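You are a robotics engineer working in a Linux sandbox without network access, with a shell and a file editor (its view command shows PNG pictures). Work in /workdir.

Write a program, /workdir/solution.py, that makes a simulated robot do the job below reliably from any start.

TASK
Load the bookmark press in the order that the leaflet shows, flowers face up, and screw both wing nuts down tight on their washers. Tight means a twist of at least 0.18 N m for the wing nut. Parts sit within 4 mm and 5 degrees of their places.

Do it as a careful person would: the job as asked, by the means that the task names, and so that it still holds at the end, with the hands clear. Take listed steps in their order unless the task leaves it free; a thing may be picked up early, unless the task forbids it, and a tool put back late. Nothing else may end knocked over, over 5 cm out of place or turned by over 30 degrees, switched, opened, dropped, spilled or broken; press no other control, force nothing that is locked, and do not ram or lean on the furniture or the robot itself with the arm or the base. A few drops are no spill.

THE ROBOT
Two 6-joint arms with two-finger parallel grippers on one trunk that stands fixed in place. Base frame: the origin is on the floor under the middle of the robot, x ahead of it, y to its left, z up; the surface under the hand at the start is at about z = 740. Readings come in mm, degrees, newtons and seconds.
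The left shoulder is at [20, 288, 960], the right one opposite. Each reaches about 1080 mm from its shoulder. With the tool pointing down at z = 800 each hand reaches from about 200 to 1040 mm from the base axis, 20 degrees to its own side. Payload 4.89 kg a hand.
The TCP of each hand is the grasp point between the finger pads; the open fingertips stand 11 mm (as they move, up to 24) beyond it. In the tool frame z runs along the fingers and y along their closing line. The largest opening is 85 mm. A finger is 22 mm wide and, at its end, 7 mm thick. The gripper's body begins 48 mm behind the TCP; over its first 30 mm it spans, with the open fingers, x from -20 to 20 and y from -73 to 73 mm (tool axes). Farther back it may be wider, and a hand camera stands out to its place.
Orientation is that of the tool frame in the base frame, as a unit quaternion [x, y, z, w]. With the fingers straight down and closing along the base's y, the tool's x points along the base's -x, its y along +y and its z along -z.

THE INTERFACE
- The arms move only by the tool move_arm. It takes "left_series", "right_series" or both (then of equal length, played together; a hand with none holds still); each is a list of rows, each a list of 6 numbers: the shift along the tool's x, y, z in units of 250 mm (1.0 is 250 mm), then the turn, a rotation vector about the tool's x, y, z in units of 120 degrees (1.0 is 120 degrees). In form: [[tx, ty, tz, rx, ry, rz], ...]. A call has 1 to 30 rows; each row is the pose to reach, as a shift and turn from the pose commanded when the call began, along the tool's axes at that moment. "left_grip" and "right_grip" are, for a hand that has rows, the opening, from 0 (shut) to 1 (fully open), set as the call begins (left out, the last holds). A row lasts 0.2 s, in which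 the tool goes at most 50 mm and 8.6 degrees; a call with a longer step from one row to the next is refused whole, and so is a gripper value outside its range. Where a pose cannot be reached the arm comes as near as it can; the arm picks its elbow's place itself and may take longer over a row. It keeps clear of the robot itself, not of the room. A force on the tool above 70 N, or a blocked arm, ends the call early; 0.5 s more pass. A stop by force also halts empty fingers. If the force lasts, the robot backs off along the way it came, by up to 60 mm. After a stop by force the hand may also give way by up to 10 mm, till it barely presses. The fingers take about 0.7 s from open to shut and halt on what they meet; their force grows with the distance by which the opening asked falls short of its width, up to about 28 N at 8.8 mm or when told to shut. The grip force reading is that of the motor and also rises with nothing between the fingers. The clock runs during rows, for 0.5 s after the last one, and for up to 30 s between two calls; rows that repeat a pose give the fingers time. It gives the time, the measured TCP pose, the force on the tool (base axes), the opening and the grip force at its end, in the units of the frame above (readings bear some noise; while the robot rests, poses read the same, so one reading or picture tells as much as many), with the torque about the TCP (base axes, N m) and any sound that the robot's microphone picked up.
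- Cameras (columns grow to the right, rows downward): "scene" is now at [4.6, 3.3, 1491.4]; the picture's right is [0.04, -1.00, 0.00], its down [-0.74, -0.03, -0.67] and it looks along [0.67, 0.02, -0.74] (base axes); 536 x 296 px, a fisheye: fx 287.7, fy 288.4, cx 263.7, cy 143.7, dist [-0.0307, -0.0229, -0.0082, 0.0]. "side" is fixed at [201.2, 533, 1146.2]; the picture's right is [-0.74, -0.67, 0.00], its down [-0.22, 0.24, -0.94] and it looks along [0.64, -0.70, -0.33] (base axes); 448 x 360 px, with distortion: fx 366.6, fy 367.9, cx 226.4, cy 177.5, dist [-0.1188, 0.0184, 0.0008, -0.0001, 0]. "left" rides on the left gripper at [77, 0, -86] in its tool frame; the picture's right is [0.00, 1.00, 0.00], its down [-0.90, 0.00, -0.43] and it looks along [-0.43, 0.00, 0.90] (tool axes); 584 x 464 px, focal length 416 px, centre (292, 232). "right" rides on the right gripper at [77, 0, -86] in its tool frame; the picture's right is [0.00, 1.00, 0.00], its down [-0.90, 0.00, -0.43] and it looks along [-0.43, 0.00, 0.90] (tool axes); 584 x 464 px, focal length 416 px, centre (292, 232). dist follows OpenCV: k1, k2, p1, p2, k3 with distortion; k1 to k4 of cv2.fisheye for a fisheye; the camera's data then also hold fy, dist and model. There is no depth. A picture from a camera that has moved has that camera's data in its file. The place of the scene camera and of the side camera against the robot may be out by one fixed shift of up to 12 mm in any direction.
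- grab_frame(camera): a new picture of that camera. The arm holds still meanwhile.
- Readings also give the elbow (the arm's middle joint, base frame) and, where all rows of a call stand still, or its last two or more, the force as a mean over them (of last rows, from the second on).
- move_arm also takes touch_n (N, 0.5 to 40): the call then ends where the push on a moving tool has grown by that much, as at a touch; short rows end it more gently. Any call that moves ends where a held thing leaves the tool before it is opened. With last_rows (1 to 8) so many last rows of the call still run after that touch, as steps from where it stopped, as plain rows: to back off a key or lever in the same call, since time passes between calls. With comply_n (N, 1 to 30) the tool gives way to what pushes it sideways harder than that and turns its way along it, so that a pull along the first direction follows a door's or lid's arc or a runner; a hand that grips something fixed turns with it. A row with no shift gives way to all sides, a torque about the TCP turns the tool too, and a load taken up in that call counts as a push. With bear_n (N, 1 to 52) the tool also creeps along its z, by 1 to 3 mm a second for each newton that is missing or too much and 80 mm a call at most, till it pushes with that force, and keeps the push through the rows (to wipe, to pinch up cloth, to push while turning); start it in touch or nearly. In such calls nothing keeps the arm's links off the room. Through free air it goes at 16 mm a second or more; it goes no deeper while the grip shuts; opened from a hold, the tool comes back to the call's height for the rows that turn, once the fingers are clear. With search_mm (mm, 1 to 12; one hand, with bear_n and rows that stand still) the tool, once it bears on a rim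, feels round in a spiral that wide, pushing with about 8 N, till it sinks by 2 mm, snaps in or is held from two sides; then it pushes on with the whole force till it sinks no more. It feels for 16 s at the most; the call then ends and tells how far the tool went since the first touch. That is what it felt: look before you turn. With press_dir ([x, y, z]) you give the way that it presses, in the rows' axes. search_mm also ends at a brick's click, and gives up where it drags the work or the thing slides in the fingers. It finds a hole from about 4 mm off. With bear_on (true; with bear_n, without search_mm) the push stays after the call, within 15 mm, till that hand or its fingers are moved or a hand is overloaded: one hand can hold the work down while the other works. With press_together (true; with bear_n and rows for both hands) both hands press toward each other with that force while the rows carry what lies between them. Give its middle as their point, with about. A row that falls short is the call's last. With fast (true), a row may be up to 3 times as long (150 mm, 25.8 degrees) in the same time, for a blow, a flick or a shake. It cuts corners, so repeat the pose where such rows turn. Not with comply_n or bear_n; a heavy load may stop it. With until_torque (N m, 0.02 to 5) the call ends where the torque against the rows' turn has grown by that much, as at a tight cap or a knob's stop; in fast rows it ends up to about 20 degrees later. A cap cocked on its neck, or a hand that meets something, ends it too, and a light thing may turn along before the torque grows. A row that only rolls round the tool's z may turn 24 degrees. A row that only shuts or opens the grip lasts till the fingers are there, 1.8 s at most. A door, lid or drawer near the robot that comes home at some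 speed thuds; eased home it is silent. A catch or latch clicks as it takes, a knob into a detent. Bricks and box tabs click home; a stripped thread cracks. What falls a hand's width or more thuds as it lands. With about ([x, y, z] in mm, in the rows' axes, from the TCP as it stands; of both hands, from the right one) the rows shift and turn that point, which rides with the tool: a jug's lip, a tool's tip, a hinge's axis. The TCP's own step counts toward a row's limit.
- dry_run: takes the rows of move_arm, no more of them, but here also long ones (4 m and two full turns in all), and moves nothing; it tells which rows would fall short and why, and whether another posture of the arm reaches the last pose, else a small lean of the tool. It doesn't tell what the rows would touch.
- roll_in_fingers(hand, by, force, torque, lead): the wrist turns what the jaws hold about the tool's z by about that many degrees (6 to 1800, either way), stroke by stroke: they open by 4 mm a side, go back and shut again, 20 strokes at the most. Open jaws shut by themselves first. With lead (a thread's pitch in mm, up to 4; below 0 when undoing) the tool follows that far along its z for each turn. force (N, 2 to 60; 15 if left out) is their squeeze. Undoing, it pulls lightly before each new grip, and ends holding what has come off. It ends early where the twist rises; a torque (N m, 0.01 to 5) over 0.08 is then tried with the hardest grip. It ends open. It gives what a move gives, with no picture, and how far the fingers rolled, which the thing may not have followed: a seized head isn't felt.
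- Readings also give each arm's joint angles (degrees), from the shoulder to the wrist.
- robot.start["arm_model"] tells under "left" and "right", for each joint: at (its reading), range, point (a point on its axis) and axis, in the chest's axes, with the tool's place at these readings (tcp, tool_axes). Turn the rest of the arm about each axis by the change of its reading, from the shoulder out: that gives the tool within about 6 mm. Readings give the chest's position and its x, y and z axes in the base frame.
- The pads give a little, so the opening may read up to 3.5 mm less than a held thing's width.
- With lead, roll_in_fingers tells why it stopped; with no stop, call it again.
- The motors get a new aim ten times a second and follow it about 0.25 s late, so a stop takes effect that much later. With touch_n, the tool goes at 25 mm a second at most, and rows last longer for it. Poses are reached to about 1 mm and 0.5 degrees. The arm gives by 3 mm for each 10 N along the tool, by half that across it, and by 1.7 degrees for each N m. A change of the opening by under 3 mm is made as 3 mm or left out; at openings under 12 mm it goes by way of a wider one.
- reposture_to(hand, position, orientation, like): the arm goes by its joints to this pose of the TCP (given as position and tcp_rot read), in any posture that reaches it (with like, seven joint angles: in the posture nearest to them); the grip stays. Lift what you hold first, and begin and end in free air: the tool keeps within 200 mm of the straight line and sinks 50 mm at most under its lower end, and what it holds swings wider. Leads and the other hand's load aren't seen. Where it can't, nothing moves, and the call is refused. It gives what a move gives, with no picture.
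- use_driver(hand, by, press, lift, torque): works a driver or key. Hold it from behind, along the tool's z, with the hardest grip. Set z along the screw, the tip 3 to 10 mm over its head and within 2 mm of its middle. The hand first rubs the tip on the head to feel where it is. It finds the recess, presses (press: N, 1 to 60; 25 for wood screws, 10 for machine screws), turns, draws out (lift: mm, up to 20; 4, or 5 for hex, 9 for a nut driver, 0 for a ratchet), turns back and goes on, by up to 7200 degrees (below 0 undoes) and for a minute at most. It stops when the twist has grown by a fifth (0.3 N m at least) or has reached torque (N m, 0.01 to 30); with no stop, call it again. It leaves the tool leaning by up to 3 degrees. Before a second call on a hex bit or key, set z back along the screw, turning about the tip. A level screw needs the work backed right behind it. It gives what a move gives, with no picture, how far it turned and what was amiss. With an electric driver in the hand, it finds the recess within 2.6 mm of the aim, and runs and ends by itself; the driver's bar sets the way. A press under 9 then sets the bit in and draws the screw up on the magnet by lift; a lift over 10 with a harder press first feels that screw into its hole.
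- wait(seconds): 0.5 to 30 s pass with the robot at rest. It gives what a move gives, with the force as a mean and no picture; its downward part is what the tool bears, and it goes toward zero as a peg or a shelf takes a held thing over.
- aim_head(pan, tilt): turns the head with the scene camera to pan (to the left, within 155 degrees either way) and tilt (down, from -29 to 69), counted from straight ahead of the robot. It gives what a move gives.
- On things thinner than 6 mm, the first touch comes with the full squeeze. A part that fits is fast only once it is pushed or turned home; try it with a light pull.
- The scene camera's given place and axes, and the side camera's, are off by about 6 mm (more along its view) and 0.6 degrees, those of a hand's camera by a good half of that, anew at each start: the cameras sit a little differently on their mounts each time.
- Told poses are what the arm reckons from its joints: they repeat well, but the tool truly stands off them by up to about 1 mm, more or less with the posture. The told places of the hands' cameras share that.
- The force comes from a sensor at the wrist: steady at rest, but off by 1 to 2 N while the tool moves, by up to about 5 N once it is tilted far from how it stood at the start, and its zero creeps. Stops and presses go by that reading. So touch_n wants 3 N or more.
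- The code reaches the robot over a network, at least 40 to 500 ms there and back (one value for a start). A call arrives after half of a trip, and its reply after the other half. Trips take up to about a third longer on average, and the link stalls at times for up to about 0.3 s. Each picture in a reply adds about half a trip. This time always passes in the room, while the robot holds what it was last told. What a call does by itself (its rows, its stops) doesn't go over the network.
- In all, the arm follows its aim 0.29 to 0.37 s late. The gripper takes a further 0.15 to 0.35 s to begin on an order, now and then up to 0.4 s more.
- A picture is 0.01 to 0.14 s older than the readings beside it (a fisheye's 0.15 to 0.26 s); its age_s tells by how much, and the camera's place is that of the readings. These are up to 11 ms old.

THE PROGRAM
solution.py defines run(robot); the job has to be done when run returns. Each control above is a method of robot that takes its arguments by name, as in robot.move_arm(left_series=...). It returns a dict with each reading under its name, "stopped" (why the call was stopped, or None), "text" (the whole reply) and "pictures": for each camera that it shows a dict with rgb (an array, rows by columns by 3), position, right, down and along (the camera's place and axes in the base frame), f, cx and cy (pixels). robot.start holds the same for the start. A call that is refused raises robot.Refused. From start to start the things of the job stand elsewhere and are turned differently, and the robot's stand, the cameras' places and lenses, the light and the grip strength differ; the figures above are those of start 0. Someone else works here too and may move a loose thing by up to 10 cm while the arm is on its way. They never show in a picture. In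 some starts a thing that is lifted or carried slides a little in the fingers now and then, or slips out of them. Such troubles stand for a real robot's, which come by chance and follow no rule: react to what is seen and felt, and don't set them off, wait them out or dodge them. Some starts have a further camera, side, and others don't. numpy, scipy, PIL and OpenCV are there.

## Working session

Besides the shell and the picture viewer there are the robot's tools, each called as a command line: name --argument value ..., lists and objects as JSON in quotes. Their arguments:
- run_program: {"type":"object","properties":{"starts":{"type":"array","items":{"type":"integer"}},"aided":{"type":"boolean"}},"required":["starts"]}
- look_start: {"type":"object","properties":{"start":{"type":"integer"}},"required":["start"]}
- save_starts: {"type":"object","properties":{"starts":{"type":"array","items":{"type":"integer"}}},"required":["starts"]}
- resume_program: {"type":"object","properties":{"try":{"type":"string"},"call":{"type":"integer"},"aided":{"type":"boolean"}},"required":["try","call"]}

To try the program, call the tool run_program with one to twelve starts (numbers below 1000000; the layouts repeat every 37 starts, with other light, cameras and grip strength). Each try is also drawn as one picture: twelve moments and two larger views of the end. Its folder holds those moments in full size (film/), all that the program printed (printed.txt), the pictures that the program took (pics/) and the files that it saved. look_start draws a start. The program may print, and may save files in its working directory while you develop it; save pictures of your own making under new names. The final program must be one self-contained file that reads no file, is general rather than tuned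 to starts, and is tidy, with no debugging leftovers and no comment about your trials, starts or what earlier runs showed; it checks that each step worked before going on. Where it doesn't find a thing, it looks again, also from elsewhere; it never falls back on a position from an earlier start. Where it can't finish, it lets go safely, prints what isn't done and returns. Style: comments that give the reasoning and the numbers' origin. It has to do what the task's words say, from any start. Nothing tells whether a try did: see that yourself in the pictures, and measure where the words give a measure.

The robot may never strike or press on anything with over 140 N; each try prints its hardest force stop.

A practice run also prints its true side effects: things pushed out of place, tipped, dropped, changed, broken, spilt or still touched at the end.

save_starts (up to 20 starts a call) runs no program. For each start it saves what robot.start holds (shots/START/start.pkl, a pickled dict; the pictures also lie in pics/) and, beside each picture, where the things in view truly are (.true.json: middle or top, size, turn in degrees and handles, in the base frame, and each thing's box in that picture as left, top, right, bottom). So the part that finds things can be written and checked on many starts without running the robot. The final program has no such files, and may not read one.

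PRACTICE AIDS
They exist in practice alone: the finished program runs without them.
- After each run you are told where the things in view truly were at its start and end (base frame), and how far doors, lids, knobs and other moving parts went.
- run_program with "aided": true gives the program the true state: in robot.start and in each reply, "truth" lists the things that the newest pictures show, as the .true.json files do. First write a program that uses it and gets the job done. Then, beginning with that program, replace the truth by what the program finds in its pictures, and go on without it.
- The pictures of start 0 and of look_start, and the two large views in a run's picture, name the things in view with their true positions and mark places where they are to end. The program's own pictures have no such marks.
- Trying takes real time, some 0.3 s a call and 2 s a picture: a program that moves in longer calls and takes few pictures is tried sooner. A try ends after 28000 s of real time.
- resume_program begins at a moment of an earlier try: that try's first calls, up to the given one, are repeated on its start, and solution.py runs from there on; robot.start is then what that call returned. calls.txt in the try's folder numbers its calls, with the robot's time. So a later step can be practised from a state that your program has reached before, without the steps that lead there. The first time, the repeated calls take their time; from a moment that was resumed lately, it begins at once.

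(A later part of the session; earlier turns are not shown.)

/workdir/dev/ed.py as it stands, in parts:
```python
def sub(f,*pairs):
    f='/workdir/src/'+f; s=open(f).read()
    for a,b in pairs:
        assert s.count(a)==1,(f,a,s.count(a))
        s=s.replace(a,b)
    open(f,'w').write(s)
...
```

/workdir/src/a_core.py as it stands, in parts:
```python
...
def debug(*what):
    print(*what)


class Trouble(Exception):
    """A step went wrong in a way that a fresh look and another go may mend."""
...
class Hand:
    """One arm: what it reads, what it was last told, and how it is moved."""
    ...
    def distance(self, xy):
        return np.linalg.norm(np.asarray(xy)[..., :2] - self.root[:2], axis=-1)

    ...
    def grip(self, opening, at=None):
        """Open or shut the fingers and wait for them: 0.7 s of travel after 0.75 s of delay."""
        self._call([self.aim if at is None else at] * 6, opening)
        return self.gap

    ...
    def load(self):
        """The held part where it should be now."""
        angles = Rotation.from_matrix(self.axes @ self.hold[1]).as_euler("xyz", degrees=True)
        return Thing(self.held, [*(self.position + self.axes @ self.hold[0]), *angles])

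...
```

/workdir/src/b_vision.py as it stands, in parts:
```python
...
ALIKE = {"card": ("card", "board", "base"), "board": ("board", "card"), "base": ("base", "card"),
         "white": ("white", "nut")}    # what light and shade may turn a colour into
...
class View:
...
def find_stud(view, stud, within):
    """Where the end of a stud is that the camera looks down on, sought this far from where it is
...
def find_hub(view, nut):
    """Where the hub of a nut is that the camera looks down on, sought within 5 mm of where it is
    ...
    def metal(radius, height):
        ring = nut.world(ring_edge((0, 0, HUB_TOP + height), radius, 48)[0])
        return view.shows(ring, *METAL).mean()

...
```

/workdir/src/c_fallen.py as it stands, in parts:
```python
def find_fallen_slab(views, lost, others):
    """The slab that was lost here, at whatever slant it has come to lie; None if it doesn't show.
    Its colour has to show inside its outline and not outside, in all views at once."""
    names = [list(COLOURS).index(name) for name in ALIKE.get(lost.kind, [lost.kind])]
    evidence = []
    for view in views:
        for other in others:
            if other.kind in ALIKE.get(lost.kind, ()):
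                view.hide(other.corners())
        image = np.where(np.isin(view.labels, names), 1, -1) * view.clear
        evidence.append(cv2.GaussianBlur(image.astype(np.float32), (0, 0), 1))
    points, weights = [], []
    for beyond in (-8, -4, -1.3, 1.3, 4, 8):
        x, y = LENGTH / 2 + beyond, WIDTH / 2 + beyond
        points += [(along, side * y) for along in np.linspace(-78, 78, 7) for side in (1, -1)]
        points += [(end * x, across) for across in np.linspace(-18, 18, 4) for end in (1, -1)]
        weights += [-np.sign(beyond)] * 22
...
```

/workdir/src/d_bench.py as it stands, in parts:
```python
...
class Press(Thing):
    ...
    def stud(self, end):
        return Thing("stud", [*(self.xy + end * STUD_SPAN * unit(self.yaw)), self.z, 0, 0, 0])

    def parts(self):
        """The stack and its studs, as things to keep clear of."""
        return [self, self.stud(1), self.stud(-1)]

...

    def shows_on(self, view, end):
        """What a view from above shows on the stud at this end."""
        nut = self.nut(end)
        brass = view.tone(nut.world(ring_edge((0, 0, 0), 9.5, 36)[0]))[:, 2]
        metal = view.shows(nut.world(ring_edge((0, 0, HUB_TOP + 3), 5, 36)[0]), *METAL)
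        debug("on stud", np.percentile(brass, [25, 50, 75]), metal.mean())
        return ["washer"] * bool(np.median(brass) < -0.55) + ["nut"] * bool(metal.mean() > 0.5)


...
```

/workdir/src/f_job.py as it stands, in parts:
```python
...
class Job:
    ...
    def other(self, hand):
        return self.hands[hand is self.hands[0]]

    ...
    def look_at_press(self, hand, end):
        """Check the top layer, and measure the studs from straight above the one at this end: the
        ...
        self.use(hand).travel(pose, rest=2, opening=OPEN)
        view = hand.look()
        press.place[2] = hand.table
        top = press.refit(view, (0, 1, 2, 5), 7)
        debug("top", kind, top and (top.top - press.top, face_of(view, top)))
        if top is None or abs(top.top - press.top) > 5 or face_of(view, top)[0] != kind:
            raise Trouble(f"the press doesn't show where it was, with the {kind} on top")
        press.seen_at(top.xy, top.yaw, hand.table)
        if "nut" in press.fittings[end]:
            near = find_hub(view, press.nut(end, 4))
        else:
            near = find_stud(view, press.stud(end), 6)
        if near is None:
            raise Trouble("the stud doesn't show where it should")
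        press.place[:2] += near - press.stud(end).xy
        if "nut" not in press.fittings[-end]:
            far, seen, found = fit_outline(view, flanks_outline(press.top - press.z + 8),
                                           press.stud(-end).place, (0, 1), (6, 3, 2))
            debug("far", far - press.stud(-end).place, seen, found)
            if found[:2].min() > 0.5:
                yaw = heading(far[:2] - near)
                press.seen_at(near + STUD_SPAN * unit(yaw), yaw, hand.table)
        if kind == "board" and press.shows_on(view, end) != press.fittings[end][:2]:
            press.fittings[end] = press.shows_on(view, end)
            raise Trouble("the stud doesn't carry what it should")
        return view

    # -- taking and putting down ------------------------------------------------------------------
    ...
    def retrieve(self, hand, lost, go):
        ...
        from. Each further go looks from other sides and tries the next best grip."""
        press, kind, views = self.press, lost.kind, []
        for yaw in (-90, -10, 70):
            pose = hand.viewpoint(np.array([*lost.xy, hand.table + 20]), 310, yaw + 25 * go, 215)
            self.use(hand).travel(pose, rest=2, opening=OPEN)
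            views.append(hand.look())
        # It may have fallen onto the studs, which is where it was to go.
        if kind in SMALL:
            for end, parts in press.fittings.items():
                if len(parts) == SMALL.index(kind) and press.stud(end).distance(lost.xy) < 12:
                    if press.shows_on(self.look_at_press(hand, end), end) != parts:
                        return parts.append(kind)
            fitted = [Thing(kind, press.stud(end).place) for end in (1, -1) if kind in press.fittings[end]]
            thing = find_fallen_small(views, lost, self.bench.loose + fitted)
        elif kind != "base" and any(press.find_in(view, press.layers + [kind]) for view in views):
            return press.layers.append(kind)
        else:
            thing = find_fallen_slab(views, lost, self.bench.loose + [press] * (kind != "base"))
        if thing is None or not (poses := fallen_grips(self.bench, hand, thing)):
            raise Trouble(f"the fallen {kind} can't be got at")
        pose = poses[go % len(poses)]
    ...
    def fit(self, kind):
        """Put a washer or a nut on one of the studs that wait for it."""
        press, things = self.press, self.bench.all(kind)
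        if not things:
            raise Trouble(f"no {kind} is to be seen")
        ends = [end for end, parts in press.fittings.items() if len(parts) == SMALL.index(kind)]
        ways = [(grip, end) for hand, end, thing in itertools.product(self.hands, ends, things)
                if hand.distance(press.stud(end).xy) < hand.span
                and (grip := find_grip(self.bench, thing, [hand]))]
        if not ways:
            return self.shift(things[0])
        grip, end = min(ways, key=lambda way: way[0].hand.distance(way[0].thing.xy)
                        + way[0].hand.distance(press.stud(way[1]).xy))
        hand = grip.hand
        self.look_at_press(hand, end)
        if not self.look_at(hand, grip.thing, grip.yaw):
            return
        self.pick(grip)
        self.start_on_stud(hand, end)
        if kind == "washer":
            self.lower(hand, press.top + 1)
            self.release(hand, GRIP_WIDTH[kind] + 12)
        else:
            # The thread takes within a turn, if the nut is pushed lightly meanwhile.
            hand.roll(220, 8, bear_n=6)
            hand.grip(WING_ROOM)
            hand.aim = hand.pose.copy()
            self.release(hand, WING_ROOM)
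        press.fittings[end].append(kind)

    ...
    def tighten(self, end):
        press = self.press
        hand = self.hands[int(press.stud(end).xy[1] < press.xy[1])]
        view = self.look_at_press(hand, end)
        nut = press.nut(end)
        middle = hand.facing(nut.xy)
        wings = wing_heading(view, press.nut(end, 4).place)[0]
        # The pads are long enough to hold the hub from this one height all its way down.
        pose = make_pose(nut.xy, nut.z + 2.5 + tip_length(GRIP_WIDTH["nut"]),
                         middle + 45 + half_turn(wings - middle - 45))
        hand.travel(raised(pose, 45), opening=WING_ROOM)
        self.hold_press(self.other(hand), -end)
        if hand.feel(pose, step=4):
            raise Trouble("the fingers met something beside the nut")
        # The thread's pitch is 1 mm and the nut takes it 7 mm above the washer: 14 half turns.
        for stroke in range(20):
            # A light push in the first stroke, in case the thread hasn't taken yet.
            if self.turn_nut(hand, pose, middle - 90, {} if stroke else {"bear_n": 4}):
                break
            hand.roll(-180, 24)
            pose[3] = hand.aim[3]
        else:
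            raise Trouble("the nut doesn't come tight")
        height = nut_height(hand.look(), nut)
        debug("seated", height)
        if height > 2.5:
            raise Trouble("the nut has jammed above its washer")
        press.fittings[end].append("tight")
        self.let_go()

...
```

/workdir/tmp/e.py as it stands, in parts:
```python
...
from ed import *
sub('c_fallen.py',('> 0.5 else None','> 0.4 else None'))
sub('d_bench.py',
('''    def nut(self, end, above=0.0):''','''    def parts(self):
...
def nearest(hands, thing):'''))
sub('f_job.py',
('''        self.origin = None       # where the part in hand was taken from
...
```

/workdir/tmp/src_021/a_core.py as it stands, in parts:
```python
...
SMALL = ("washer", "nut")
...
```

```bash
cd /workdir && cat src/b_vision.py | head -530
```

```text
# ---------------------------------------------------------------------------------------------
# Seeing
# ---------------------------------------------------------------------------------------------
# Colours as (log G, log R/G, log B/G) less the same of the table top. Taken so, they hold under
# any lamp and camera: the two ratios to about 0.03, the brightness to about 0.2.
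COLOURS = {"table": (0, 0, 0), "shade": (-0.55, 0, 0), "rest": (-1.05, 0.33, -0.22),
           "white": (0.57, -0.07, 0.11), "pink": (0.14, 0.24, 0.22), "blue": (0.24, -0.36, 0.35),
           "green": (0.33, -0.28, -0.17), "card": (-0.21, 0.21, -0.25),
           "board": (0.14, 0.14, -0.22), "base": (-0.44, 0.28, -0.37),
           "washer": (-0.3, 0.23, -0.86), "nut": (-0.1, -0.08, 0.19), "dark": (-1.5, -0.08, 0.15)}
ALIKE = {"card": ("card", "board", "base"), "board": ("board", "card"), "base": ("base", "card"),
         "white": ("white", "nut")}    # what light and shade may turn a colour into
METAL = ("nut", "white", "dark")       # bare steel, as it mirrors the room
COLOUR_SPREAD = np.array([0.2, 0.05, 0.06], np.float32)
WORK_AREA = np.array([[570.0, -680.0], [1130.0, 420.0]])    # the table as far as the hands reach
HUB_TOP, HUB_RADIUS, BORE_RADIUS = 9.0, 6.5, 3.2            # the wing nut's flat top
STUD_END_RADIUS = 2.1


class Thing:
    """A part where it was seen: place is [x, y, z, roll, pitch, yaw] of its underside's middle."""

    def __init__(self, kind, place, quality=1.0):
        self.kind, self.place, self.quality = kind, np.array(place, float), quality

    xy = property(lambda self: self.place[:2])
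    z = property(lambda self: self.place[2])
    yaw = property(lambda self: self.place[5])
    top = property(lambda self: self.place[2] + SIZE[self.kind][2])

    def world(self, local):
        """Points that are given in the part's own frame."""
        return np.asarray(local, float) @ turn_of(self.place).T + self.place[:3]

    def corners(self):
        half = np.array([*SIZE[self.kind][:2], 0]) / 2
        return self.world(box_corners(-half, half + [0, 0, self.top - self.z]))

    def distance(self, points):
        """Level distance of points from the part's outline; below 0 inside."""
        way = np.asarray(points)[..., :2] - self.xy
        if self.kind in ("washer", "stud"):
            return np.linalg.norm(way, axis=-1) - SIZE[self.kind][0] / 2
        beyond = np.abs(way @ np.column_stack([unit(self.yaw), unit(self.yaw + 90)]))
        beyond = beyond - np.array(SIZE[self.kind][:2]) / 2
        return np.linalg.norm(np.maximum(beyond, 0), axis=-1) + np.minimum(beyond.max(-1), 0)

    def clearance(self, points):
        """How near these points come to the part, or to the space under it."""
        return np.hypot(np.maximum(self.distance(points), 0),
                        np.maximum(points[:, 2] - self.top, 0)).min()


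def turn_of(place):
    return Rotation.from_euler("xyz", place[3:], degrees=True).as_matrix()


def grid(low, high, pitch):
    """Level grid of points, indexed [x, y]."""
    return np.stack(np.meshgrid(np.arange(low[0], high[0], pitch),
                                np.arange(low[1], high[1], pitch), indexing="ij"), -1)


def at_height(xy, z):
    xy = np.asarray(xy, float)
    return np.concatenate([xy, np.full(xy.shape[:-1] + (1,), z)], -1)


def box_corners(low, high):
    return np.array(list(itertools.product(*zip(low, high))), float)


def read_at(image, pixels, mode=cv2.INTER_LINEAR):
    """The image's values at an array of pixels of any shape; 0 outside the picture."""
    pixels = np.clip(pixels, -9, 9999).astype(np.float32)
    rows = pixels if pixels.ndim == 3 else pixels.reshape(-1, 1, 2)
    return cv2.remap(image, rows, None, mode).reshape(pixels.shape[:-1] + image.shape[2:])


def tones_of(rgb):
    logs = np.log(cv2.GaussianBlur(rgb.astype(np.float32), (0, 0), 0.8) + 4)
    return np.dstack([logs[..., 1], logs[..., 0] - logs[..., 1], logs[..., 2] - logs[..., 1]])


class View:
    """A hand camera's picture, with the camera's place corrected by the hand's calibration."""

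    def __init__(self, hand, picture):
        self.hand, self.rgb = hand, np.ascontiguousarray(picture["rgb"][..., :3])
        self.focal = picture["f"]
        self.centre = np.array([picture["cx"], picture["cy"]]) - 0.5
        self.table, self.tcp = hand.table, hand.position.copy()
        # The camera's axes come with one more digit than the tool's quaternion.
        told = np.column_stack([picture["right"], picture["down"], picture["along"]])
        self.tool_axes = Rotation.from_matrix(told).as_matrix() @ CAMERA_AXES.T
        self.mount(hand.mount_error)
        self.clear = np.ones(self.rgb.shape[:2], np.uint8)    # pixels that the fingers don't hide
        half, tip = hand.gap / 2, tip_length(hand.gap)
        pad = box_corners((-12, half - 1, tip - 40), (12, half + 8.5, tip + 1))
        link = box_corners((-16, half + 1, tip - 62), (16, half + 22, tip - 30))
        knuckle = box_corners((-20, half + 5, tip - 75), (20, half + 45, tip - 55))
        for side in (1, -1):
            self.hide(self.tcp + np.vstack([pad, link, knuckle]) * [1, side, 1] @ self.tool_axes.T)
        self._classify()

    def mount(self, error):
        nominal = self.tool_axes @ CAMERA_AXES
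        self.position = self.tcp + self.tool_axes @ CAMERA_AT + nominal @ error[:3]
        self.axes = nominal @ Rotation.from_rotvec(error[3:], degrees=True).as_matrix()

    def anew(self):
        """The same view, with what has been learnt since about the camera and the table."""
        self.table = self.hand.table
        self.mount(self.hand.mount_error)
        return self

    def project(self, points):
        local = (np.asarray(points) - self.position) @ self.axes
        return local[..., :2] / np.maximum(local[..., 2:], 1.0) * self.focal + self.centre

    def on_plane(self, pixels, z):
        """Where the rays of these pixels meet the level plane at height z."""
        flat = (np.asarray(pixels, float) - self.centre) / self.focal
        rays = np.concatenate([flat, np.ones_like(flat[..., :1])], -1) @ self.axes.T
        return self.position + rays * (z - self.position[2]) / np.minimum(rays[..., 2:], -0.05)

    def lay(self, thing, z):
        """Slide a part along its line of sight to the height at which it is known to lie."""
        thing.place[:3] = self.on_plane(self.project(thing.place[:3]), z)
        return thing

    def hide(self, points):
        """Count the pixels behind the hull of these points as unseen."""
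        pixels = np.clip(self.project(points), -5000, 5000).astype(np.int32)
        cv2.fillConvexPoly(self.clear, cv2.convexHull(pixels), 0)

    def sees(self, points):
        return read_at(self.clear, self.project(points), cv2.INTER_NEAREST) > 0

    def _classify(self):
        """Take the colours against the table's, and name each pixel after the nearest."""
        tones = tones_of(self.rgb)
        spots = at_height(grid(*WORK_AREA, 4), self.table)
        samples = read_at(tones, self.project(spots))[self.sees(spots)]
        colour = self.hand.table_colour
        if colour is None:
            # The first view is of the table's middle, where the commonest hue is its own.
            count, *edges = np.histogram2d(samples[:, 1], samples[:, 2], 100, [[-1, 1]] * 2)
            best = np.unravel_index(ndimage.gaussian_filter(count, 1).argmax(), count.shape)
            colour = np.array([0, edges[0][best[0]] + 0.01, edges[1][best[1]] + 0.01])
        for _ in range(2):
            alike = samples[np.abs(samples[:, 1:] - colour[1:]).max(1) < 0.04]
            if len(alike) > 100:
                colour = np.array([np.percentile(alike[:, 0], 60), *np.median(alike[:, 1:], 0)])
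        if self.hand.table_colour is None:
            self.hand.table_colour = colour
        # The exposure changes by up to a quarter between pictures; more than that is shade.
        colour[0] = np.clip(colour[0], *(self.hand.table_colour[0] + np.array([-0.25, 0.25])))
        self.tones = tones - colour.astype(np.float32)
        scaled = self.tones / COLOUR_SPREAD
        centres = np.array(list(COLOURS.values()), np.float32) / COLOUR_SPREAD
        self.labels = ((centres ** 2).sum(1) - 2 * scaled @ centres.T).argmin(-1).astype(np.uint8)
        # Edges are sought in hue above all, as shade has none of its own.
        linear = cv2.GaussianBlur(self.rgb.astype(np.float32), (0, 0), 0.7)
        linear /= np.exp(colour[0] + np.array([colour[1], 0, colour[2]])).astype(np.float32)
        self.contrast = np.dstack([linear.mean(2) * 0.7, (linear[..., 0] - linear[..., 1]) * 2,
                                   (linear[..., 2] - linear[..., 1]) * 2])

    def shows(self, points, *names):
        """Whether each point is in sight and has one of these colours."""
        labels = read_at(self.labels, self.project(points), cv2.INTER_NEAREST)
        return np.isin(labels, [list(COLOURS).index(name) for name in names]) & self.sees(points)

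    def tone(self, points):
        return read_at(self.tones, self.project(points))

    def ground(self, z, pitch):
        """A grid at height z over the part of the work area that is in the picture."""
        rows, columns = self.clear.shape
        corners = self.on_plane(box_corners((0, 0), (columns, rows)), z)[:, :2]
        low = np.clip(corners.min(0), WORK_AREA[0], WORK_AREA[1] - 10)
        return at_height(grid(low, np.clip(corners.max(0), low + 10, WORK_AREA[1]), pitch), z)


# An outline gives, for an eye in the part's own frame, a list of edges: (points, tangents).
def line_edge(start, end, count):
    start, end = np.array(start, float), np.array(end, float)
    return np.linspace(start, end, count), np.tile(end - start, (count, 1))


def ring_edge(middle, radius, count, angles=(0, 360)):
    angles = np.radians(np.linspace(*angles, count, endpoint=False))
    spokes = np.column_stack([np.cos(angles), np.sin(angles), np.zeros(count)])
    return np.array(middle) + radius * spokes, np.cross([0, 0, 1], spokes)


def slab_outline(kind, count=6, stack=0.0):
    """The first so many of: two long sides, two short sides, two holes. A side that faces the eye
    ends at its lower edge, or at that of the stack under it. Wood has its edges rounded off."""
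    thickness, bevel = SIZE[kind][2], {"base": 0.35, "board": 0.25}.get(kind, 0.1)

    def outline(eye):
        x, y = LENGTH / 2 - bevel, WIDTH / 2 - bevel
        edges = []
        for sign in (1, -1):
            z = bevel - stack if sign * eye[1] > y else thickness - bevel
            edges.append(line_edge((4 - x, sign * y, z), (x - 4, sign * y, z), 44))
        for sign in (1, -1):
            z = bevel - stack if sign * eye[0] > x else thickness - bevel
            edges.append(line_edge((sign * x, 4 - y, z), (sign * x, y - 4, z), 20))
        for sign in (1, -1):
            edges.append(ring_edge((sign * STUD_SPAN, 0, thickness), HOLE_RADIUS, 20))
        return edges[:count]
    return outline


def washer_outline(_eye):
    """The rim of the top face, which is rounded off by 0.3 mm; the side is too dark to tell."""
    return [ring_edge((0, 0, SIZE["washer"][2]), SIZE["washer"][0] / 2 - 0.3, 48)]


def held_washer_outline(eye):
    """Against a lit background a washer shows its whole silhouette, and its 8 mm bore."""
    radius, top, near = SIZE["washer"][0] / 2 - 0.2, SIZE["washer"][2], heading(eye)
    return [ring_edge((0, 0, top - 0.3), radius, 16, (near + 125, near + 240)),
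            ring_edge((0, 0, 0.4), radius, 16, (near - 55, near + 60)),
            ring_edge((0, 0, top), 4.2, 24)]


def nut_outline(_eye):
    """The hub's top with its bore, and the flanks of the flat tops of the two wings."""
    height = SIZE["nut"][2]
    wings = [line_edge((11.5 * end, 1.4 * side, height), (16 * end, 1.4 * side, height), 5)
             for end in (1, -1) for side in (1, -1)]
    return [ring_edge((0, 0, HUB_TOP), BORE_RADIUS, 24), ring_edge((0, 0, HUB_TOP), HUB_RADIUS, 24),
            tuple(np.vstack(part) for part in zip(*wings))]


def stud_outline(eye):
    """A stud from above: the outer and the inner edge of the chamfer at its end. On the eye's side
    the outer edge runs into the shank."""
    away = heading(eye) + 180
    return [ring_edge((0, 0, STUD_TOP - 1), SIZE["stud"][0] / 2, 28, (away - 115, away + 115)),
            ring_edge((0, 0, STUD_TOP), STUD_END_RADIUS, 20)]


def flanks_outline(lowest):
    """A stud from aside: its two flanks from this height up, and its flat end."""
    def outline(eye):
        feet = [SIZE["stud"][0] / 2 * unit(heading(eye) + side) for side in (90, -90)]
        return [*(line_edge((*foot, lowest), (*foot, STUD_TOP - 2), 16) for foot in feet),
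                ring_edge((0, 0, STUD_TOP), STUD_END_RADIUS, 20)]
    return outline


def fit_outline(view, outline, place, free, reaches):
    """Shift and turn an outline (the numbers of place that are listed in free) onto the edges in
    the picture, sought within fewer and fewer pixels. Returns the place, and for each of the
    outline's edges the share that is in sight and the share of that which was found."""
    place, free = np.array(place, float), list(free)

    def pixels_of(points, values):
        place[free] = values
        return view.project(points @ turn_of(place).T + place[:3])

    for reach in reaches:
        edges = outline(turn_of(place).T @ (view.position - place[:3]))
        points, tangents = (np.vstack(part) for part in zip(*edges))
        start = place[free]
        pixels = pixels_of(points, start)
        normals = (pixels_of(points + 0.01 * tangents, start) - pixels) @ [[0, 1], [-1, 0]]
        normals /= np.linalg.norm(normals, axis=1, keepdims=True) + 1e-9
        steps = np.arange(-reach - 1, reach + 1.1, 0.5)
        lines = pixels[:, None] + normals[:, None] * steps[:, None]
        clear = ndimage.minimum_filter1d(read_at(view.clear, lines, cv2.INTER_NEAREST), 9) > 0
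        seen = clear[:, len(steps) // 2]
        profile = read_at(view.contrast, lines, cv2.INTER_CUBIC)
        slope = np.linalg.norm(profile[:, 2:] - profile[:, :-2], axis=2) * clear[:, 1:-1]
        best, each = slope[:, 1:-1].argmax(1) + 1, np.arange(len(points))
        before, peak, after = (slope[each, best + k] for k in (-1, 0, 1))
        # The grain of a picture makes slopes of up to 0.03.
        found = seen & (peak >= np.maximum(before, after)) & (peak > 0.035)
        shift = steps[best + 1] + 0.25 * (before - after) / (before - 2 * peak + after - 1e-9)

        def misses(values):
            return ((pixels_of(points, values) - pixels) * normals).sum(1) - shift

        if found.sum() < 3 * len(free):
            found[:] = False
            break
        # The weak pull toward the start settles whatever the visible edges leave open.
        place[free] = least_squares(
            lambda values: np.append(misses(values)[found], 0.03 * (values - start)), start,
            loss="cauchy", f_scale=max(0.7, reach / 5), max_nfev=15).x
        found &= np.abs(misses(place[free])) < 1.0
    cuts = np.cumsum([len(edge[0]) for edge in edges])[:-1]
    seen = np.array([part.mean() for part in np.split(seen, cuts)])
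    found = np.array([part.mean() for part in np.split(found, cuts)])
    return place, seen, found / np.maximum(seen, 1e-6)


def peaks(score, least, apart):
    """Indices of the local maxima of at least this score, best first."""
    spots = np.argwhere((score >= least) & (score == ndimage.maximum_filter(score, apart)))
    return sorted(map(tuple, spots), key=lambda spot: -score[spot])


def distinct(things, apart):
    """Of things that were seen at one place, the best."""
    kept = []
    for thing in sorted(things, key=lambda thing: -thing.quality):
        if all(np.linalg.norm(thing.xy - other.xy) > apart for other in kept):
            kept.append(thing)
    return kept


def face_of(view, slab):
    """The kind that a slab's top face looks like, and whether it bears flowers or carving."""
    local = grid((-84, -24), (85, 25), 3)
    points = slab.world(at_height(local, SIZE[slab.kind][2]))
    x, y = np.abs(local[..., 0]), np.abs(local[..., 1])
    tones, seen = view.tone(points) / COLOUR_SPREAD, view.sees(points)
    margin, middle = seen & (y > 17), seen & (x < 50) & (y < 10)
    if min(margin.sum(), middle.sum()) < 40:
        return None, False
    tone = np.median(tones[margin], 0)
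    share = (np.linalg.norm(tones[middle] - tone, axis=1) > 2.2).mean()
    adorned = share > 0.2
    # Card and board are much alike in colour, but only the board is carved.
    names = [name for name in COLOURS if name not in (("card", "base") if adorned else ("board",))]
    return min(names, key=lambda name: np.linalg.norm(tone - COLOURS[name] / COLOUR_SPREAD)), adorned


def holes_show(view, slab):
    """Whether a hole is in sight, and all those in sight are dark against the slab."""
    verdicts = []
    for x in (STUD_SPAN, -STUD_SPAN):
        inner, outer = (slab.world(ring_edge((x, 0, SIZE[slab.kind][2]), radius, 12)[0])
                        for radius in (1.5, 8))
        if view.sees(outer).all():
            darker = np.median(view.tone(outer)[:, 0]) - view.tone(inner)[:, 0].mean()
            verdicts.append(darker > 0.4 and view.shows(outer, *ALIKE.get(slab.kind, [slab.kind])).mean() > 0.8)
    return bool(verdicts) and all(verdicts)


def studs_show(view, slab):
    """Whether bare metal stands out of this slab at both holes."""
    for x in (STUD_SPAN, -STUD_SPAN):
        height = min(view.table + STUD_TOP - slab.top, 20)
        shank = slab.world(line_edge((x, 0, 0), (x, 0, height), 9)[0] + [0, 0, SIZE[slab.kind][2]])
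        if not view.sees(shank).all():
            return False
        if view.shows(shank, "nut", "white", "table", "shade", "washer").mean() < 0.5:
            return False
    return True


@functools.cache
def slab_kernel(angle, pitch):
    """Weights for a slab's colour: wanted just inside its outline, unwanted just outside. The
    two ends count as much as the two long sides."""
    local = grid((-102, -102), (103, 103), pitch) @ np.array([unit(angle), unit(angle + 90)]).T
    beyond = np.abs(local) - [LENGTH / 2, WIDTH / 2]
    kernel = 0
    for across, along in ((0, 1), (1, 0)):
        for low, high, weight in ((-9, -1, 0.5), (2, 9, -0.5)):
            band = (low < beyond[..., across]) & (beyond[..., across] < high) & (beyond[..., along] < 0)
            kernel = kernel + band * weight / band.sum()
    return kernel.astype(np.float32)


def guess_slabs(view, kind, underside):
    """Rough places at this height where a patch of a slab's colour and size shows."""
    thickness, pitch = SIZE[kind][2], 3.0
    ground = view.ground(underside + thickness, pitch)
    mask = view.shows(ground, kind).astype(np.float32)
    if mask.sum() * pitch ** 2 < 0.1 * LENGTH * WIDTH:
        return []
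    mask = np.maximum(mask, 0.7 * view.shows(ground, *ALIKE.get(kind, ())), dtype=np.float32)
    angles = range(-90, 90, 4)
    scores = [cv2.filter2D(mask, -1, slab_kernel(angle, pitch), borderType=cv2.BORDER_CONSTANT)
              for angle in angles]
    return [[*ground[spot][:2], underside, 0, 0, angles[np.argmax([score[spot] for score in scores])]]
            for spot in peaks(np.max(scores, 0), 0.35, 15)[:8]]


def fit_slabs(view, kind, guesses, stack=0.0):
    """The level slabs that show near these places. Their size in the picture tells their height."""
    things = []
    for guess in guesses:
        per_mm = view.focal / np.linalg.norm(guess[:3] - view.position)
        place, seen, found = fit_outline(view, slab_outline(kind, 4, stack), guess, (0, 1, 2, 5),
                                         (6 * per_mm, 3 * per_mm, 3, 2))
        slab, in_sight = Thing(kind, place, (seen * found).mean() + 0.1 * per_mm), seen > 0.3
        if (in_sight[:2].all() and in_sight[2:].any() and found[in_sight].min() > 0.4
                and abs(slab.z - guess[2]) < 25 and face_of(view, slab)[0] == kind):
            things.append(slab)
    return distinct(things, 30)


def ring_score(image, pitch, rings):
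    """Sum of the image's means over rings (inner radius, outer radius, weight) about each pixel."""
    radius = np.linalg.norm(grid((-16, -16), (16.1, 16.1), pitch), axis=-1)
    masks = [((radius >= inner) & (radius < outer), weight) for inner, outer, weight in rings]
    kernel = sum(mask * weight / mask.sum() for mask, weight in masks)
    return cv2.filter2D(image.astype(np.float32), -1, kernel.astype(np.float32))


def find_washers(view, underside):
    """Washers: a ring of brass around a darker bore."""
    ground = view.ground(underside + SIZE["washer"][2], 1.0)
    tone = view.tone(ground)
    # Glints bleach the brass in places, so its lack of blue counts by degrees.
    brass = np.clip((-tone[..., 2] - 0.35) / 0.3, 0, 1) * view.sees(ground)
    bore = ring_score(tone[..., 0], 1.0, [(0, 2.5, -1), (5.5, 9, 1)])
    things = []
    for spot in peaks(ring_score(brass, 1.0, [(4.5, 10, 1), (13, 16, -1)]), 0.35, 15)[:8]:
        per_mm = view.focal / np.linalg.norm(ground[spot] - view.position)
        place, seen, found = fit_outline(view, washer_outline, [*ground[spot][:2], underside, 0, 0, 0],
                                         (0, 1), (3 * per_mm, 3, 2))
        middle = np.clip(np.rint(place[:2] - ground[0, 0, :2]), 0, np.array(bore.shape) - 1)
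        if seen[0] > 0.5 and found[0] > 0.6 and bore[tuple(middle.astype(int))] > 0.25:
            things.append(Thing("washer", place, seen[0] * found[0] + 0.1 * per_mm))
    return distinct(things, 12)


def wing_heading(view, place):
    """The heading at which the two wing tops stand out most from what lies beside them."""
    angles = np.arange(-90, 90, 3)
    along = np.concatenate([np.arange(11.5, 16.5), -np.arange(11.5, 16.5)])[:, None]

    def shine(aside):
        spots = np.array([place[:2] + along * unit(a) + aside * unit(a + 90) for a in angles])
        tone = view.tone(at_height(spots, place[2] + SIZE["nut"][2]))
        return (tone[..., 0] + 2 * tone[..., 2]).mean(1)

    score = shine(0) - (shine(3.5) + shine(-3.5)) / 2
    return angles[score.argmax()], score.max()


def find_nuts(view, underside):
    """Wing nuts: a ring of bare metal, bluer than the table, around a dark bore."""
    ground = view.ground(underside + HUB_TOP, 1.0)
    tone = view.tone(ground)
    metal = view.shows(ground, "nut", "white")
    bright = ring_score(tone[..., 0], 1.0, [(0, 2.5, -1), (4, 6, 1)])
    alone = ring_score(metal, 1.0, [(4, 6, 1), (10, 16, -1)])
    things = []
    for spot in peaks(np.minimum(bright, 0.5) * alone * (bright > 0.2), 0.09, 11)[:8]:
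        per_mm = view.focal / np.linalg.norm(ground[spot] - view.position)
        place = np.array([*ground[spot][:2], underside, 0, 0, 0])
        place[5], wings = wing_heading(view, place)
        place, seen, found = fit_outline(view, nut_outline, place, (0, 1, 5),
                                         (max(1.5, 1.2 * per_mm), 1.5))
        if wings > 0.2 and seen.min() > 0.45 and found.min() > 0.4 and found.mean() > 0.6:
            things.append(Thing("nut", place, (seen * found).mean() + 0.1 * per_mm))
    return distinct(things, 12)


def find_loose(view, kind):
    """The parts of a kind that lie about, on the table or on the rests."""
    if kind in ("washer", "nut"):
        return (find_washers if kind == "washer" else find_nuts)(view, view.table)
    guesses = guess_slabs(view, kind, view.table + (REST_TOP if kind in SHEETS else 0))
    return [slab for slab in fit_slabs(view, kind, guesses) if holes_show(view, slab)]


def find_stud(view, stud, within):
    """Where the end of a stud is that the camera looks down on, sought this far from where it is
    thought to be; None if it doesn't show."""
    shifts = at_height(grid((-within, -within), (within + 0.1, within + 0.1), 0.2), 0).reshape(-1, 1, 3)

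    def values(image, radius, z):
        return read_at(image, view.project(stud.world(ring_edge((0, 0, z), radius, 32)[0]) + shifts))

    # The hole far below looks just as wide as the stud's end, but it is black and the chamfer isn't.
    lit = np.clip((values(view.tones, 2.6, STUD_TOP - 0.5)[..., 0] + 1.3) / 0.5, 0, 1)
    score = 0
    for radius, z in ((SIZE["stud"][0] / 2, STUD_TOP - 1), (STUD_END_RADIUS, STUD_TOP)):
        step = values(view.contrast, radius + 0.3, z) - values(view.contrast, radius - 0.3, z)
        # The root lets a faint edge all round count for more than a strong piece of one.
        score += (np.sqrt(np.linalg.norm(step, axis=-1)) * (2 * lit - 1)).mean(1)
    start = stud.place + np.append(shifts[score.argmax(), 0], [0, 0, 0])
    place, _, found = fit_outline(view, stud_outline, start, (0, 1), (1.5, 1.5))
    debug("stud", (start - stud.place)[:2], (place - stud.place)[:2], found, round(score.max(), 2))
    return place[:2] if found.max() > 0.55 else None


def find_hub(view, nut):
    """Where the hub of a nut is that the camera looks down on, sought within 5 mm of where it is
    thought to be; None if it doesn't show. The stud's end may fill its bore."""
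    ground = at_height(nut.xy + grid((-16, -16), (16.1, 16.1), 0.5), nut.z + HUB_TOP)
    metal = view.shows(ground, *METAL)
    score = ring_score(metal, 0.5, [(3.7, 6, 1), (8.5, 10.5, -1)])[22:-22, 22:-22]
    start = ground[22:, 22:][np.unravel_index(score.argmax(), score.shape)]
    place, _, found = fit_outline(view, lambda _eye: [ring_edge((0, 0, 0), HUB_RADIUS, 40)],
                                  [*start, 0, 0, 0], (0, 1, 2), (3, 2))
    debug("hub", start[:2] - nut.xy, place[:3] - [*nut.xy, nut.z + HUB_TOP], found, round(score.max(), 2))
    return place[:2] if score.max() > 0.4 and found[0] > 0.5 else None


def nut_height(view, nut):
    """How far above this place a nut stands on its stud, from a view at a slant."""
    def metal(radius, height):
        ring = nut.world(ring_edge((0, 0, HUB_TOP + height), radius, 48)[0])
        return view.shows(ring, *METAL).mean()

    return max(np.arange(-3, 10, 0.5), key=lambda height: metal(HUB_RADIUS - 0.7, height)
               - metal(HUB_RADIUS + 0.7, height))


def refit(view, thing, free, within, outline=None):
    """The part as the view shows it, sought this far from where it should be; None if its edges
    don't show there. Only the numbers of its place that are listed in free may change."""
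    outline = (outline or {"washer": washer_outline, "nut": nut_outline}.get(thing.kind)
               or slab_outline(thing.kind))
    per_mm = view.focal / np.linalg.norm(thing.place[:3] - view.position)
    for reach in (1.5, within):
        place, seen, found = fit_outline(view, outline, thing.place, free,
                                         (reach * per_mm, reach * per_mm / 2.5 + 1, 3, 2))
        found = found[seen > 0.25]
        debug("refit", thing.kind, reach, place - thing.place, seen, found)
        # A slab that has slid along its length still shows two of its edges where they were.
        if len(found) and found.mean() > 0.6 and (found > 0.35).sum() >= min(3, len(found)):
            return Thing(thing.kind, place)
    return None
```

```bash
cd /workdir && cat dev/ed.py && python - <<'P'
import sys; sys.path.insert(0,'dev')
from ed import *
help(sub); help(between)
P
grep -n "STEP" runs/016_start0/log.txt | head -40; cat dev/reg.py | head -60
```

```text
def sub(f,*pairs):
    f='/workdir/src/'+f; s=open(f).read()
    for a,b in pairs:
        assert s.count(a)==1,(f,a,s.count(a))
        s=s.replace(a,b)
    open(f,'w').write(s)
def between(f,a,b,new):
    f='/workdir/src/'+f; s=open(f).read(); assert s.count(a)==1,(a,s.count(a)); i=s.index(a); j=s.index(b,i+1) if b else len(s)
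    open(f,'w').write(s[:i]+new+s[j:])
Help on function sub in module ed:

sub(f, *pairs)

Help on function between in module ed:

between(f, a, b, new)

1:   >> STEP 0 look over the table
105:   >> STEP 50 read the leaflet
112:   >> STEP 53 bring the press within both hands' reach
178:   >> STEP 81 put on layer 1 (white)
240:   >> STEP 106 put on layer 2 (card)
314:   >> STEP 137 put on layer 3 (pink)
335:   >> STEP 144 look over the table
377:   >> STEP 164 put on layer 3 (pink)
443:   >> STEP 191 put on layer 4 (card)
462:   >> STEP 197 look over the table
504:   >> STEP 217 put on layer 4 (card)
571:   >> STEP 244 put on layer 5 (blue)
635:   >> STEP 270 put on layer 6 (card)
705:   >> STEP 299 put on layer 7 (green)
779:   >> STEP 330 put on layer 8 (card)
803:   >> STEP 339 put on layer 8 (card)
871:   >> STEP 367 put on layer 9 (board)
893:   >> STEP 375 put on layer 9 (board)
943:   >> STEP 394 put on a washer
998:   >> STEP 416 put on a washer
1047:   >> STEP 435 put on a wing nut
1101:   >> STEP 457 tighten a wing nut
# regression of the finders on recorded, aided runs: reg.py look|stock|hold|press RUN...
from data import *
S.debug=lambda *a: None
def true(v): return [(KIND[t['name']],np.array(t['centre']),t.get('yaw')) for t in (v.truth or []) if t['name'] in KIND]
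def press_of(v):
    p=S.Press(); p.place=v.rec['press'][0].copy(); p.layers=list(v.rec['press'][1]); p.fittings={k:list(x) for k,x in v.rec['press'][2].items()}; return p
mode=sys.argv[1]
for run in sys.argv[2:]:
    R=pickle.load(open(f'/workdir/runs/{run}/rec.pkl','rb'))
    def V(i):
        r=R[i]
        if r['pic']['rgb'].ndim<3: r['pic']['rgb']=cv2.imdecode(r['pic']['rgb'],-1)
        return view(r)
    if mode=='look':
        E=[]
        for i,r in enumerate(R):
            if r['name']!='look_at' or not r['truth']: continue
            v=V(i); T=true(v)
            k,c,y=min(T,key=lambda t:np.linalg.norm(v.project(t[1])-[292,110 if t[0] in S.SMALL else 205]))
            if k=='base': continue
            f=[t for t in S.find_loose(v,k) if np.linalg.norm(t.xy-c[:2])<10]
            if not f: print(run,i,k,'MISSED'); continue
            z=f[0].z; t=v.lay(f[0],v.table+(9 if k in S.SHEETS else 0)); E.append([*(t.xy-c[:2]),z-t.z])
        print(run,len(E),'mean',np.mean(E,0),'max',np.abs(E).max(0))
    if mode=='stock':
        i=0;n=0
        idx=[i for i,r in enumerate(R) if r['name']=='look_around']
        for j in range(0,min(len(idx)-7,48),8):
            vs=[V(i) for i in idx[j:j+8]]
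            for v in vs:
                last=[r for r in R if r['side']==v.hand.side][-1]; v.hand.table=last['table']; v.hand.mount_error=last['mount']; v.anew()
            b=S.Bench(); b.press=press_of(vs[0])
            ok=b.take_stock(vs); T=[t for v in vs for t in true(v)]
            if not T: continue
            err=lambda t:min(np.linalg.norm(t.xy-c[:2]) for k,c,y in T if k==t.kind)
            print(run,idx[j],ok,b.press.layers[-1],'press err %.1f'%err(b.press),'missing',dict(b.missing()),'worst',max([(round(err(t),1),t.kind) for t in b.loose],default=None))
    if mode=='hold':
        E=[]
        for i,r in enumerate(R):
            if not r['load']: continue
            v=V(i); t=S.Thing(*r['load'])
            f=S.refit(v,t,{"washer": (0, 1), "nut": (0, 1, 5)}.get(t.kind, (0, 1, 2, 4, 5)),7,S.held_washer_outline if t.kind=='washer' else None)
            if f is None: print(run,i,t.kind,'MISSED')
            else: E.append(f.place-t.place)
        if E: print(run,len(E),'mean',np.mean(E,0),'max',np.abs(E).max(0))
    if mode=='press':
        E=[]
        for i,r in enumerate(R):
            if r['name']!='look_at_press': continue
            v=V(i); p=press_of(v); p.place[2]=v.table; top=p.refit(v,(0,1,2,5),7)
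            if top is None: print(run,i,'MISSED')
            else: E.append([*(top.xy-p.xy),top.top-p.top])
        if E: print(run,len(E),'mean',np.mean(E,0),'max',np.abs(E).max(0))
```

```bash
cd /workdir && python - <<'P'
import sys; sys.path.insert(0,'dev')
from ed import *
sub('d_bench.py',('''    def shows_on(self, view, end):
        """What a view from above shows on the stud at this end."""
''','''    def revise(self, view, end):
        """Take over what a view from above shows on the stud at this end of the board. Returns
        whether that differs from what was thought."""
'''),
('''        return ["washer"] * bool(np.median(brass) < -0.55) + ["nut"] * bool(metal.mean() > 0.5)
''','''        shown = ["washer"] * bool(np.median(brass) < -0.55) + ["nut"] * bool(metal.mean() > 0.5)
        if differs := shown != self.fittings[end][:2]:
            self.fittings[end] = shown
        return differs
'''))
sub('f_job.py',('''        if "nut" in press.fittings[end]:
            near = find_hub(view, press.nut(end, 4))
        else:
            near = find_stud(view, press.stud(end), 6)
        if near is None:
''','''        near = None if "nut" in press.fittings[end] else find_stud(view, press.stud(end), 6)
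        if near is None and kind == "board":    # a nut's hub hides the stud's end
            near = find_hub(view, press.nut(end, 4))
        if near is None:
'''),
('''        if kind == "board" and press.shows_on(view, end) != press.fittings[end][:2]:
            press.fittings[end] = press.shows_on(view, end)
            raise Trouble("the stud doesn't carry what it should")
        return view
''','''        return view
'''),
('''                if len(parts) == SMALL.index(kind) and press.stud(end).distance(lost.xy) < 12:
                    if press.shows_on(self.look_at_press(hand, end), end) != parts:
                        return parts.append(kind)
''','''                if (press.layers[-1] == "board" and press.stud(end).distance(lost.xy) < 12
                        and press.revise(self.look_at_press(hand, end), end)):
                    return
'''),
('''            for end, parts in press.fittings.items():
                if (press.layers''','''            for end in (1, -1):
                if (press.layers'''),
('''        hand = grip.hand
        self.look_at_press(hand, end)
''','''        hand = grip.hand
        if press.revise(self.look_at_press(hand, end), end):
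            raise Trouble("the stud doesn't carry what it should")
'''),
('''        view = self.look_at_press(hand, end)
        nut = press.nut(end)
''','''        view = self.look_at_press(hand, end)
        if press.revise(view, end):
            raise Trouble("the stud doesn't carry what it should")
        nut = press.nut(end)
'''))
sub('c_fallen.py',('''            if other.kind in ALIKE.get(lost.kind, ()):
''','''            if {other.kind, lost.kind} <= set(ALIKE["card"]):
'''))
P
cat > dev/x3.py <<'P'
# drop the load on purpose: DROPS = list of (function in the stack, n-th call there, fraction of the rows)
_move=Hand._call
def _call(self,poses,opening=None,**k):
    names=[f.function for f in inspect.stack()[1:8]]
    if self.held and DROPS and 'put_back' not in names and DROPS[0][0](self,names,poses):
        d=DROPS.pop(0); n=max(1,int(len(poses)*d[1]))
        if n>1: _move(self,poses[:n],None)
        debug('DROP',self.held,self.load().place); print('DROP',self.held,self.load().place)
        _move(self,(poses[n:n+2] or poses[-1:])+[(poses[n:n+2] or poses[-1:])[-1]]*3,self.gap+16)
        return 'the load left the tool (test)'
    return _move(self,poses,opening,**k)
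Hand._call=_call
_nx=Job.next_step
def _stop(self):
    s=_nx(self)
    if not DROPS and self.surveyed and not self.searches and UNTIL(self): return None
    return s
Job.next_step=_stop
def far(h,poses): return np.linalg.norm(poses[-1][:2]-h.aim[:2])
P
cat dev/x3.py > tmp/t.py; cat >> tmp/t.py <<'P'
DROPS=[(lambda h,n,p:h.held=='white' and 'carry' in n and far(h,p)>60,0.5),
       (lambda h,n,p:h.held=='card' and 'travel' in n and 'thread_slab' in n and far(h,p)>60,0.6)]
UNTIL=lambda j:len(j.press.layers)>=3
P
dev/mk.sh tmp/t.py 016_start0 81; sed -n 178,240p runs/016_start0/log.txt | grep "^#" | cut -c1-170
```

```text
#82 travel<park<use move_arm {'right_series': '17 rows to [-409.9, -227.3, -228.7, 0.2, 0.2, -90.0]'}
#83 travel<look_at_press<load_layer move_arm {'left_series': '15 rows to [-228.7, -311.9, 148.7, -0.1, -0.1, 90.0]', 'left_grip': 1.0}
#84 look_at_press<load_layer grab_frame {'camera': 'left'}
#85 travel<look_at<load_layer move_arm {'left_series': '10 rows to [244.4, 78.5, -11.7, -0.1, 0.0, 2.4]', 'left_grip': 1.0}
#86 look_at<load_layer grab_frame {'camera': 'left'}
#87 travel<pick<load_layer move_arm {'left_series': '8 rows to [-5.4, 0.0, 90.9, -0.1, 0.0, -0.0]', 'left_grip': 0.78}
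#88 pick<load_layer grab_frame {'camera': 'left'}
#89 feel<pick<load_layer move_arm {'left_series': '8 rows to [0.1, 0.0, 23.7, -0.1, 0.0, -0.0]', 'touch_n': 3.5}
#90 settle<pick<load_layer move_arm {'left_series': '4 rows to [0.1, -0.0, -0.0, -0.1, 0.0, -0.0]'}
#91 settle<pick<load_layer move_arm {'left_series': '4 rows to [0.5, -0.0, -0.1, -0.2, 0.1, -0.1]'}
#92 settle<pick<load_layer move_arm {'left_series': '4 rows to [-0.3, 0.2, -0.3, 0.3, 0.0, -0.1]'}
#93 settle<pick<load_layer move_arm {'left_series': '4 rows to [-0.4, 0.2, -0.4, -0.2, 0.1, 0.4]'}
#94 settle<pick<load_layer move_arm {'left_series': '4 rows to [0.6, 0.2, 0.8, 0.3, -0.4, -0.0]'}
#95 grip<pick<load_layer move_arm {'left_series': '6 rows to [0.0, 0.0, 0.0, 0.0, 0.0, 0.0]', 'left_grip': 0.0}
#96 pick<load_layer move_arm {'left_series': '4 rows to [-0.4, -0.2, -24.1, -0.1, 0.1, -0.1]'}
#97 travel<thread_slab<load_layer move_arm {'left_series': '14 rows to [-239.0, -68.9, -53.0, 0.1, 0.0, -2.4]'}
#98 settle<thread_slab<load_layer move_arm {'left_series': '4 rows to [-0.0, -0.0, -0.2, 0.1, 0.0, -0.0]'}
#99 thread_slab<load_layer grab_frame {'camera': 'left'}
#100 settle<thread_slab<load_layer move_arm {'left_series': '4 rows to [-0.8, 0.2, -0.0, 0.1, 0.3, -0.1]'}
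#101 settle<thread_slab<load_layer move_arm {'left_series': '4 rows to [0.3, 0.0, 0.1, -0.2, -0.1, 0.3]'}
#102 feel<thread_slab<load_layer move_arm {'left_series': '9 rows to [-0.2, -0.0, 12.9, 0.2, 0.0, -0.2]', 'touch_n': 3.5}
#103 thread_slab<load_layer grab_frame {'camera': 'left'}
#104 feel<lower<load_layer move_arm {'left_series': '13 rows to [-0.3, 0.1, 53.3, 0.0, 0.0, 0.0]', 'touch_n': 3.5}
#105 grip<release<load_layer move_arm {'left_series': '6 rows to [0.0, 0.0, 0.0, 0.0, 0.0, 0.0]', 'left_grip': 0.8}
#106 release<load_layer move_arm {'left_series': '4 rows to [0.2, -0.1, -24.0, 0.0, 0.0, 0.0]'}
```

resume_program --try "016_start0" --call 81 --aided true

```text
start 0: the program ran to its end; ended at 677 s after 234 calls; force stops 0; side effects: none; picture: runs/022_start0/film.png
truly, at the start (base frame, mm): press base middle [827.0, -82.0, 781.0], turned -63.0 degrees; white blotter middle [847.0, 157.0, 751.0], turned -92.0 degrees; cover card middle [931.0, 152.0, 751.0], turned -94.0 degrees; pink blotter middle [739.0, -324.0, 751.0], turned -95.0 degrees; cover card middle [824.0, -330.0, 751.0], turned -93.0 degrees; blue blotter middle [909.0, -336.0, 751.0], turned -93.0 degrees; cover card middle [994.0, -342.0, 751.0], turned -95.0 degrees; green blotter middle [677.0, 167.0, 751.0], turned -94.0 degrees; cover card middle [762.0, 162.0, 751.0], turned -92.0 degrees; top board middle [958.0, -62.0, 747.0], turned -91.0 degrees; thick washer middle [677.0, 44.0, 743.0], turned 7.0 degrees; thick washer middle [649.0, -171.0, 743.0], turned 60.0 degrees; wing nut middle [695.0, -102.0, 749.0], turned -49.0 degrees; wing nut middle [933.0, -206.0, 749.0], turned 165.0 degrees; batten rest middle [809.0, 159.0, 744.0], turned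 -93.0 degrees; viola seed tin middle [758.0, -550.0, 748.0], turned -82.0 degrees
truly, at the end (base frame, mm): press base middle [768.0, -80.0, 781.0], turned -90.0 degrees; white blotter middle [768.0, -80.0, 758.0], turned -90.0 degrees; cover card middle [929.0, 152.0, 751.0], turned -94.0 degrees; pink blotter middle [739.0, -324.0, 751.0], turned -95.0 degrees; cover card middle [824.0, -330.0, 751.0], turned -93.0 degrees; blue blotter middle [909.0, -336.0, 751.0], turned -93.0 degrees; cover card middle [994.0, -342.0, 751.0], turned -95.0 degrees; green blotter middle [674.0, 167.0, 751.0], turned -94.0 degrees; cover card middle [768.0, -80.0, 762.0], turned -90.0 degrees; top board middle [958.0, -62.0, 747.0], turned -91.0 degrees; thick washer middle [677.0, 44.0, 743.0], turned 7.0 degrees; thick washer middle [649.0, -171.0, 743.0], turned 60.0 degrees; wing nut middle [677.0, -104.0, 749.0], turned -49.0 degrees; wing nut middle [933.0, -206.0, 749.0], turned 165.0 degrees; viola seed tin middle [758.0, -550.0, 748.0], turned -82.0 degrees; batten rest middle [808.0, 159.0, 744.0], turned -93.0 degrees
truly, parts that move: green mailer left inner wall turns from 90 (shut) to 0 (open) degrees: 0 at the start, 0 to 0 on the way, 0 at the end
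DROP white [799.85 130.02 762.6    0.16   0.    89.11]
While trying to put on layer 1 (white): the load left the tool (test)
DROP card [767.67 -40.25 828.     0.08  -0.08  89.84]
While trying to put on layer 2 (card): the load left the tool (test)
While trying to put on layer 2 (card): the stud doesn't show through the hole
While trying to look over the table: stopped in row 8 (left hand): the held thing left the tool; the commanded pose is now the measured one
Not done: put on pink, put on card, put on blue, put on card, put on green, put on card, put on board, put on a washer, put on a wing nut, tighten it, put on a washer, put on a wing nut, tighten it
end card {1: [], -1: []}
```

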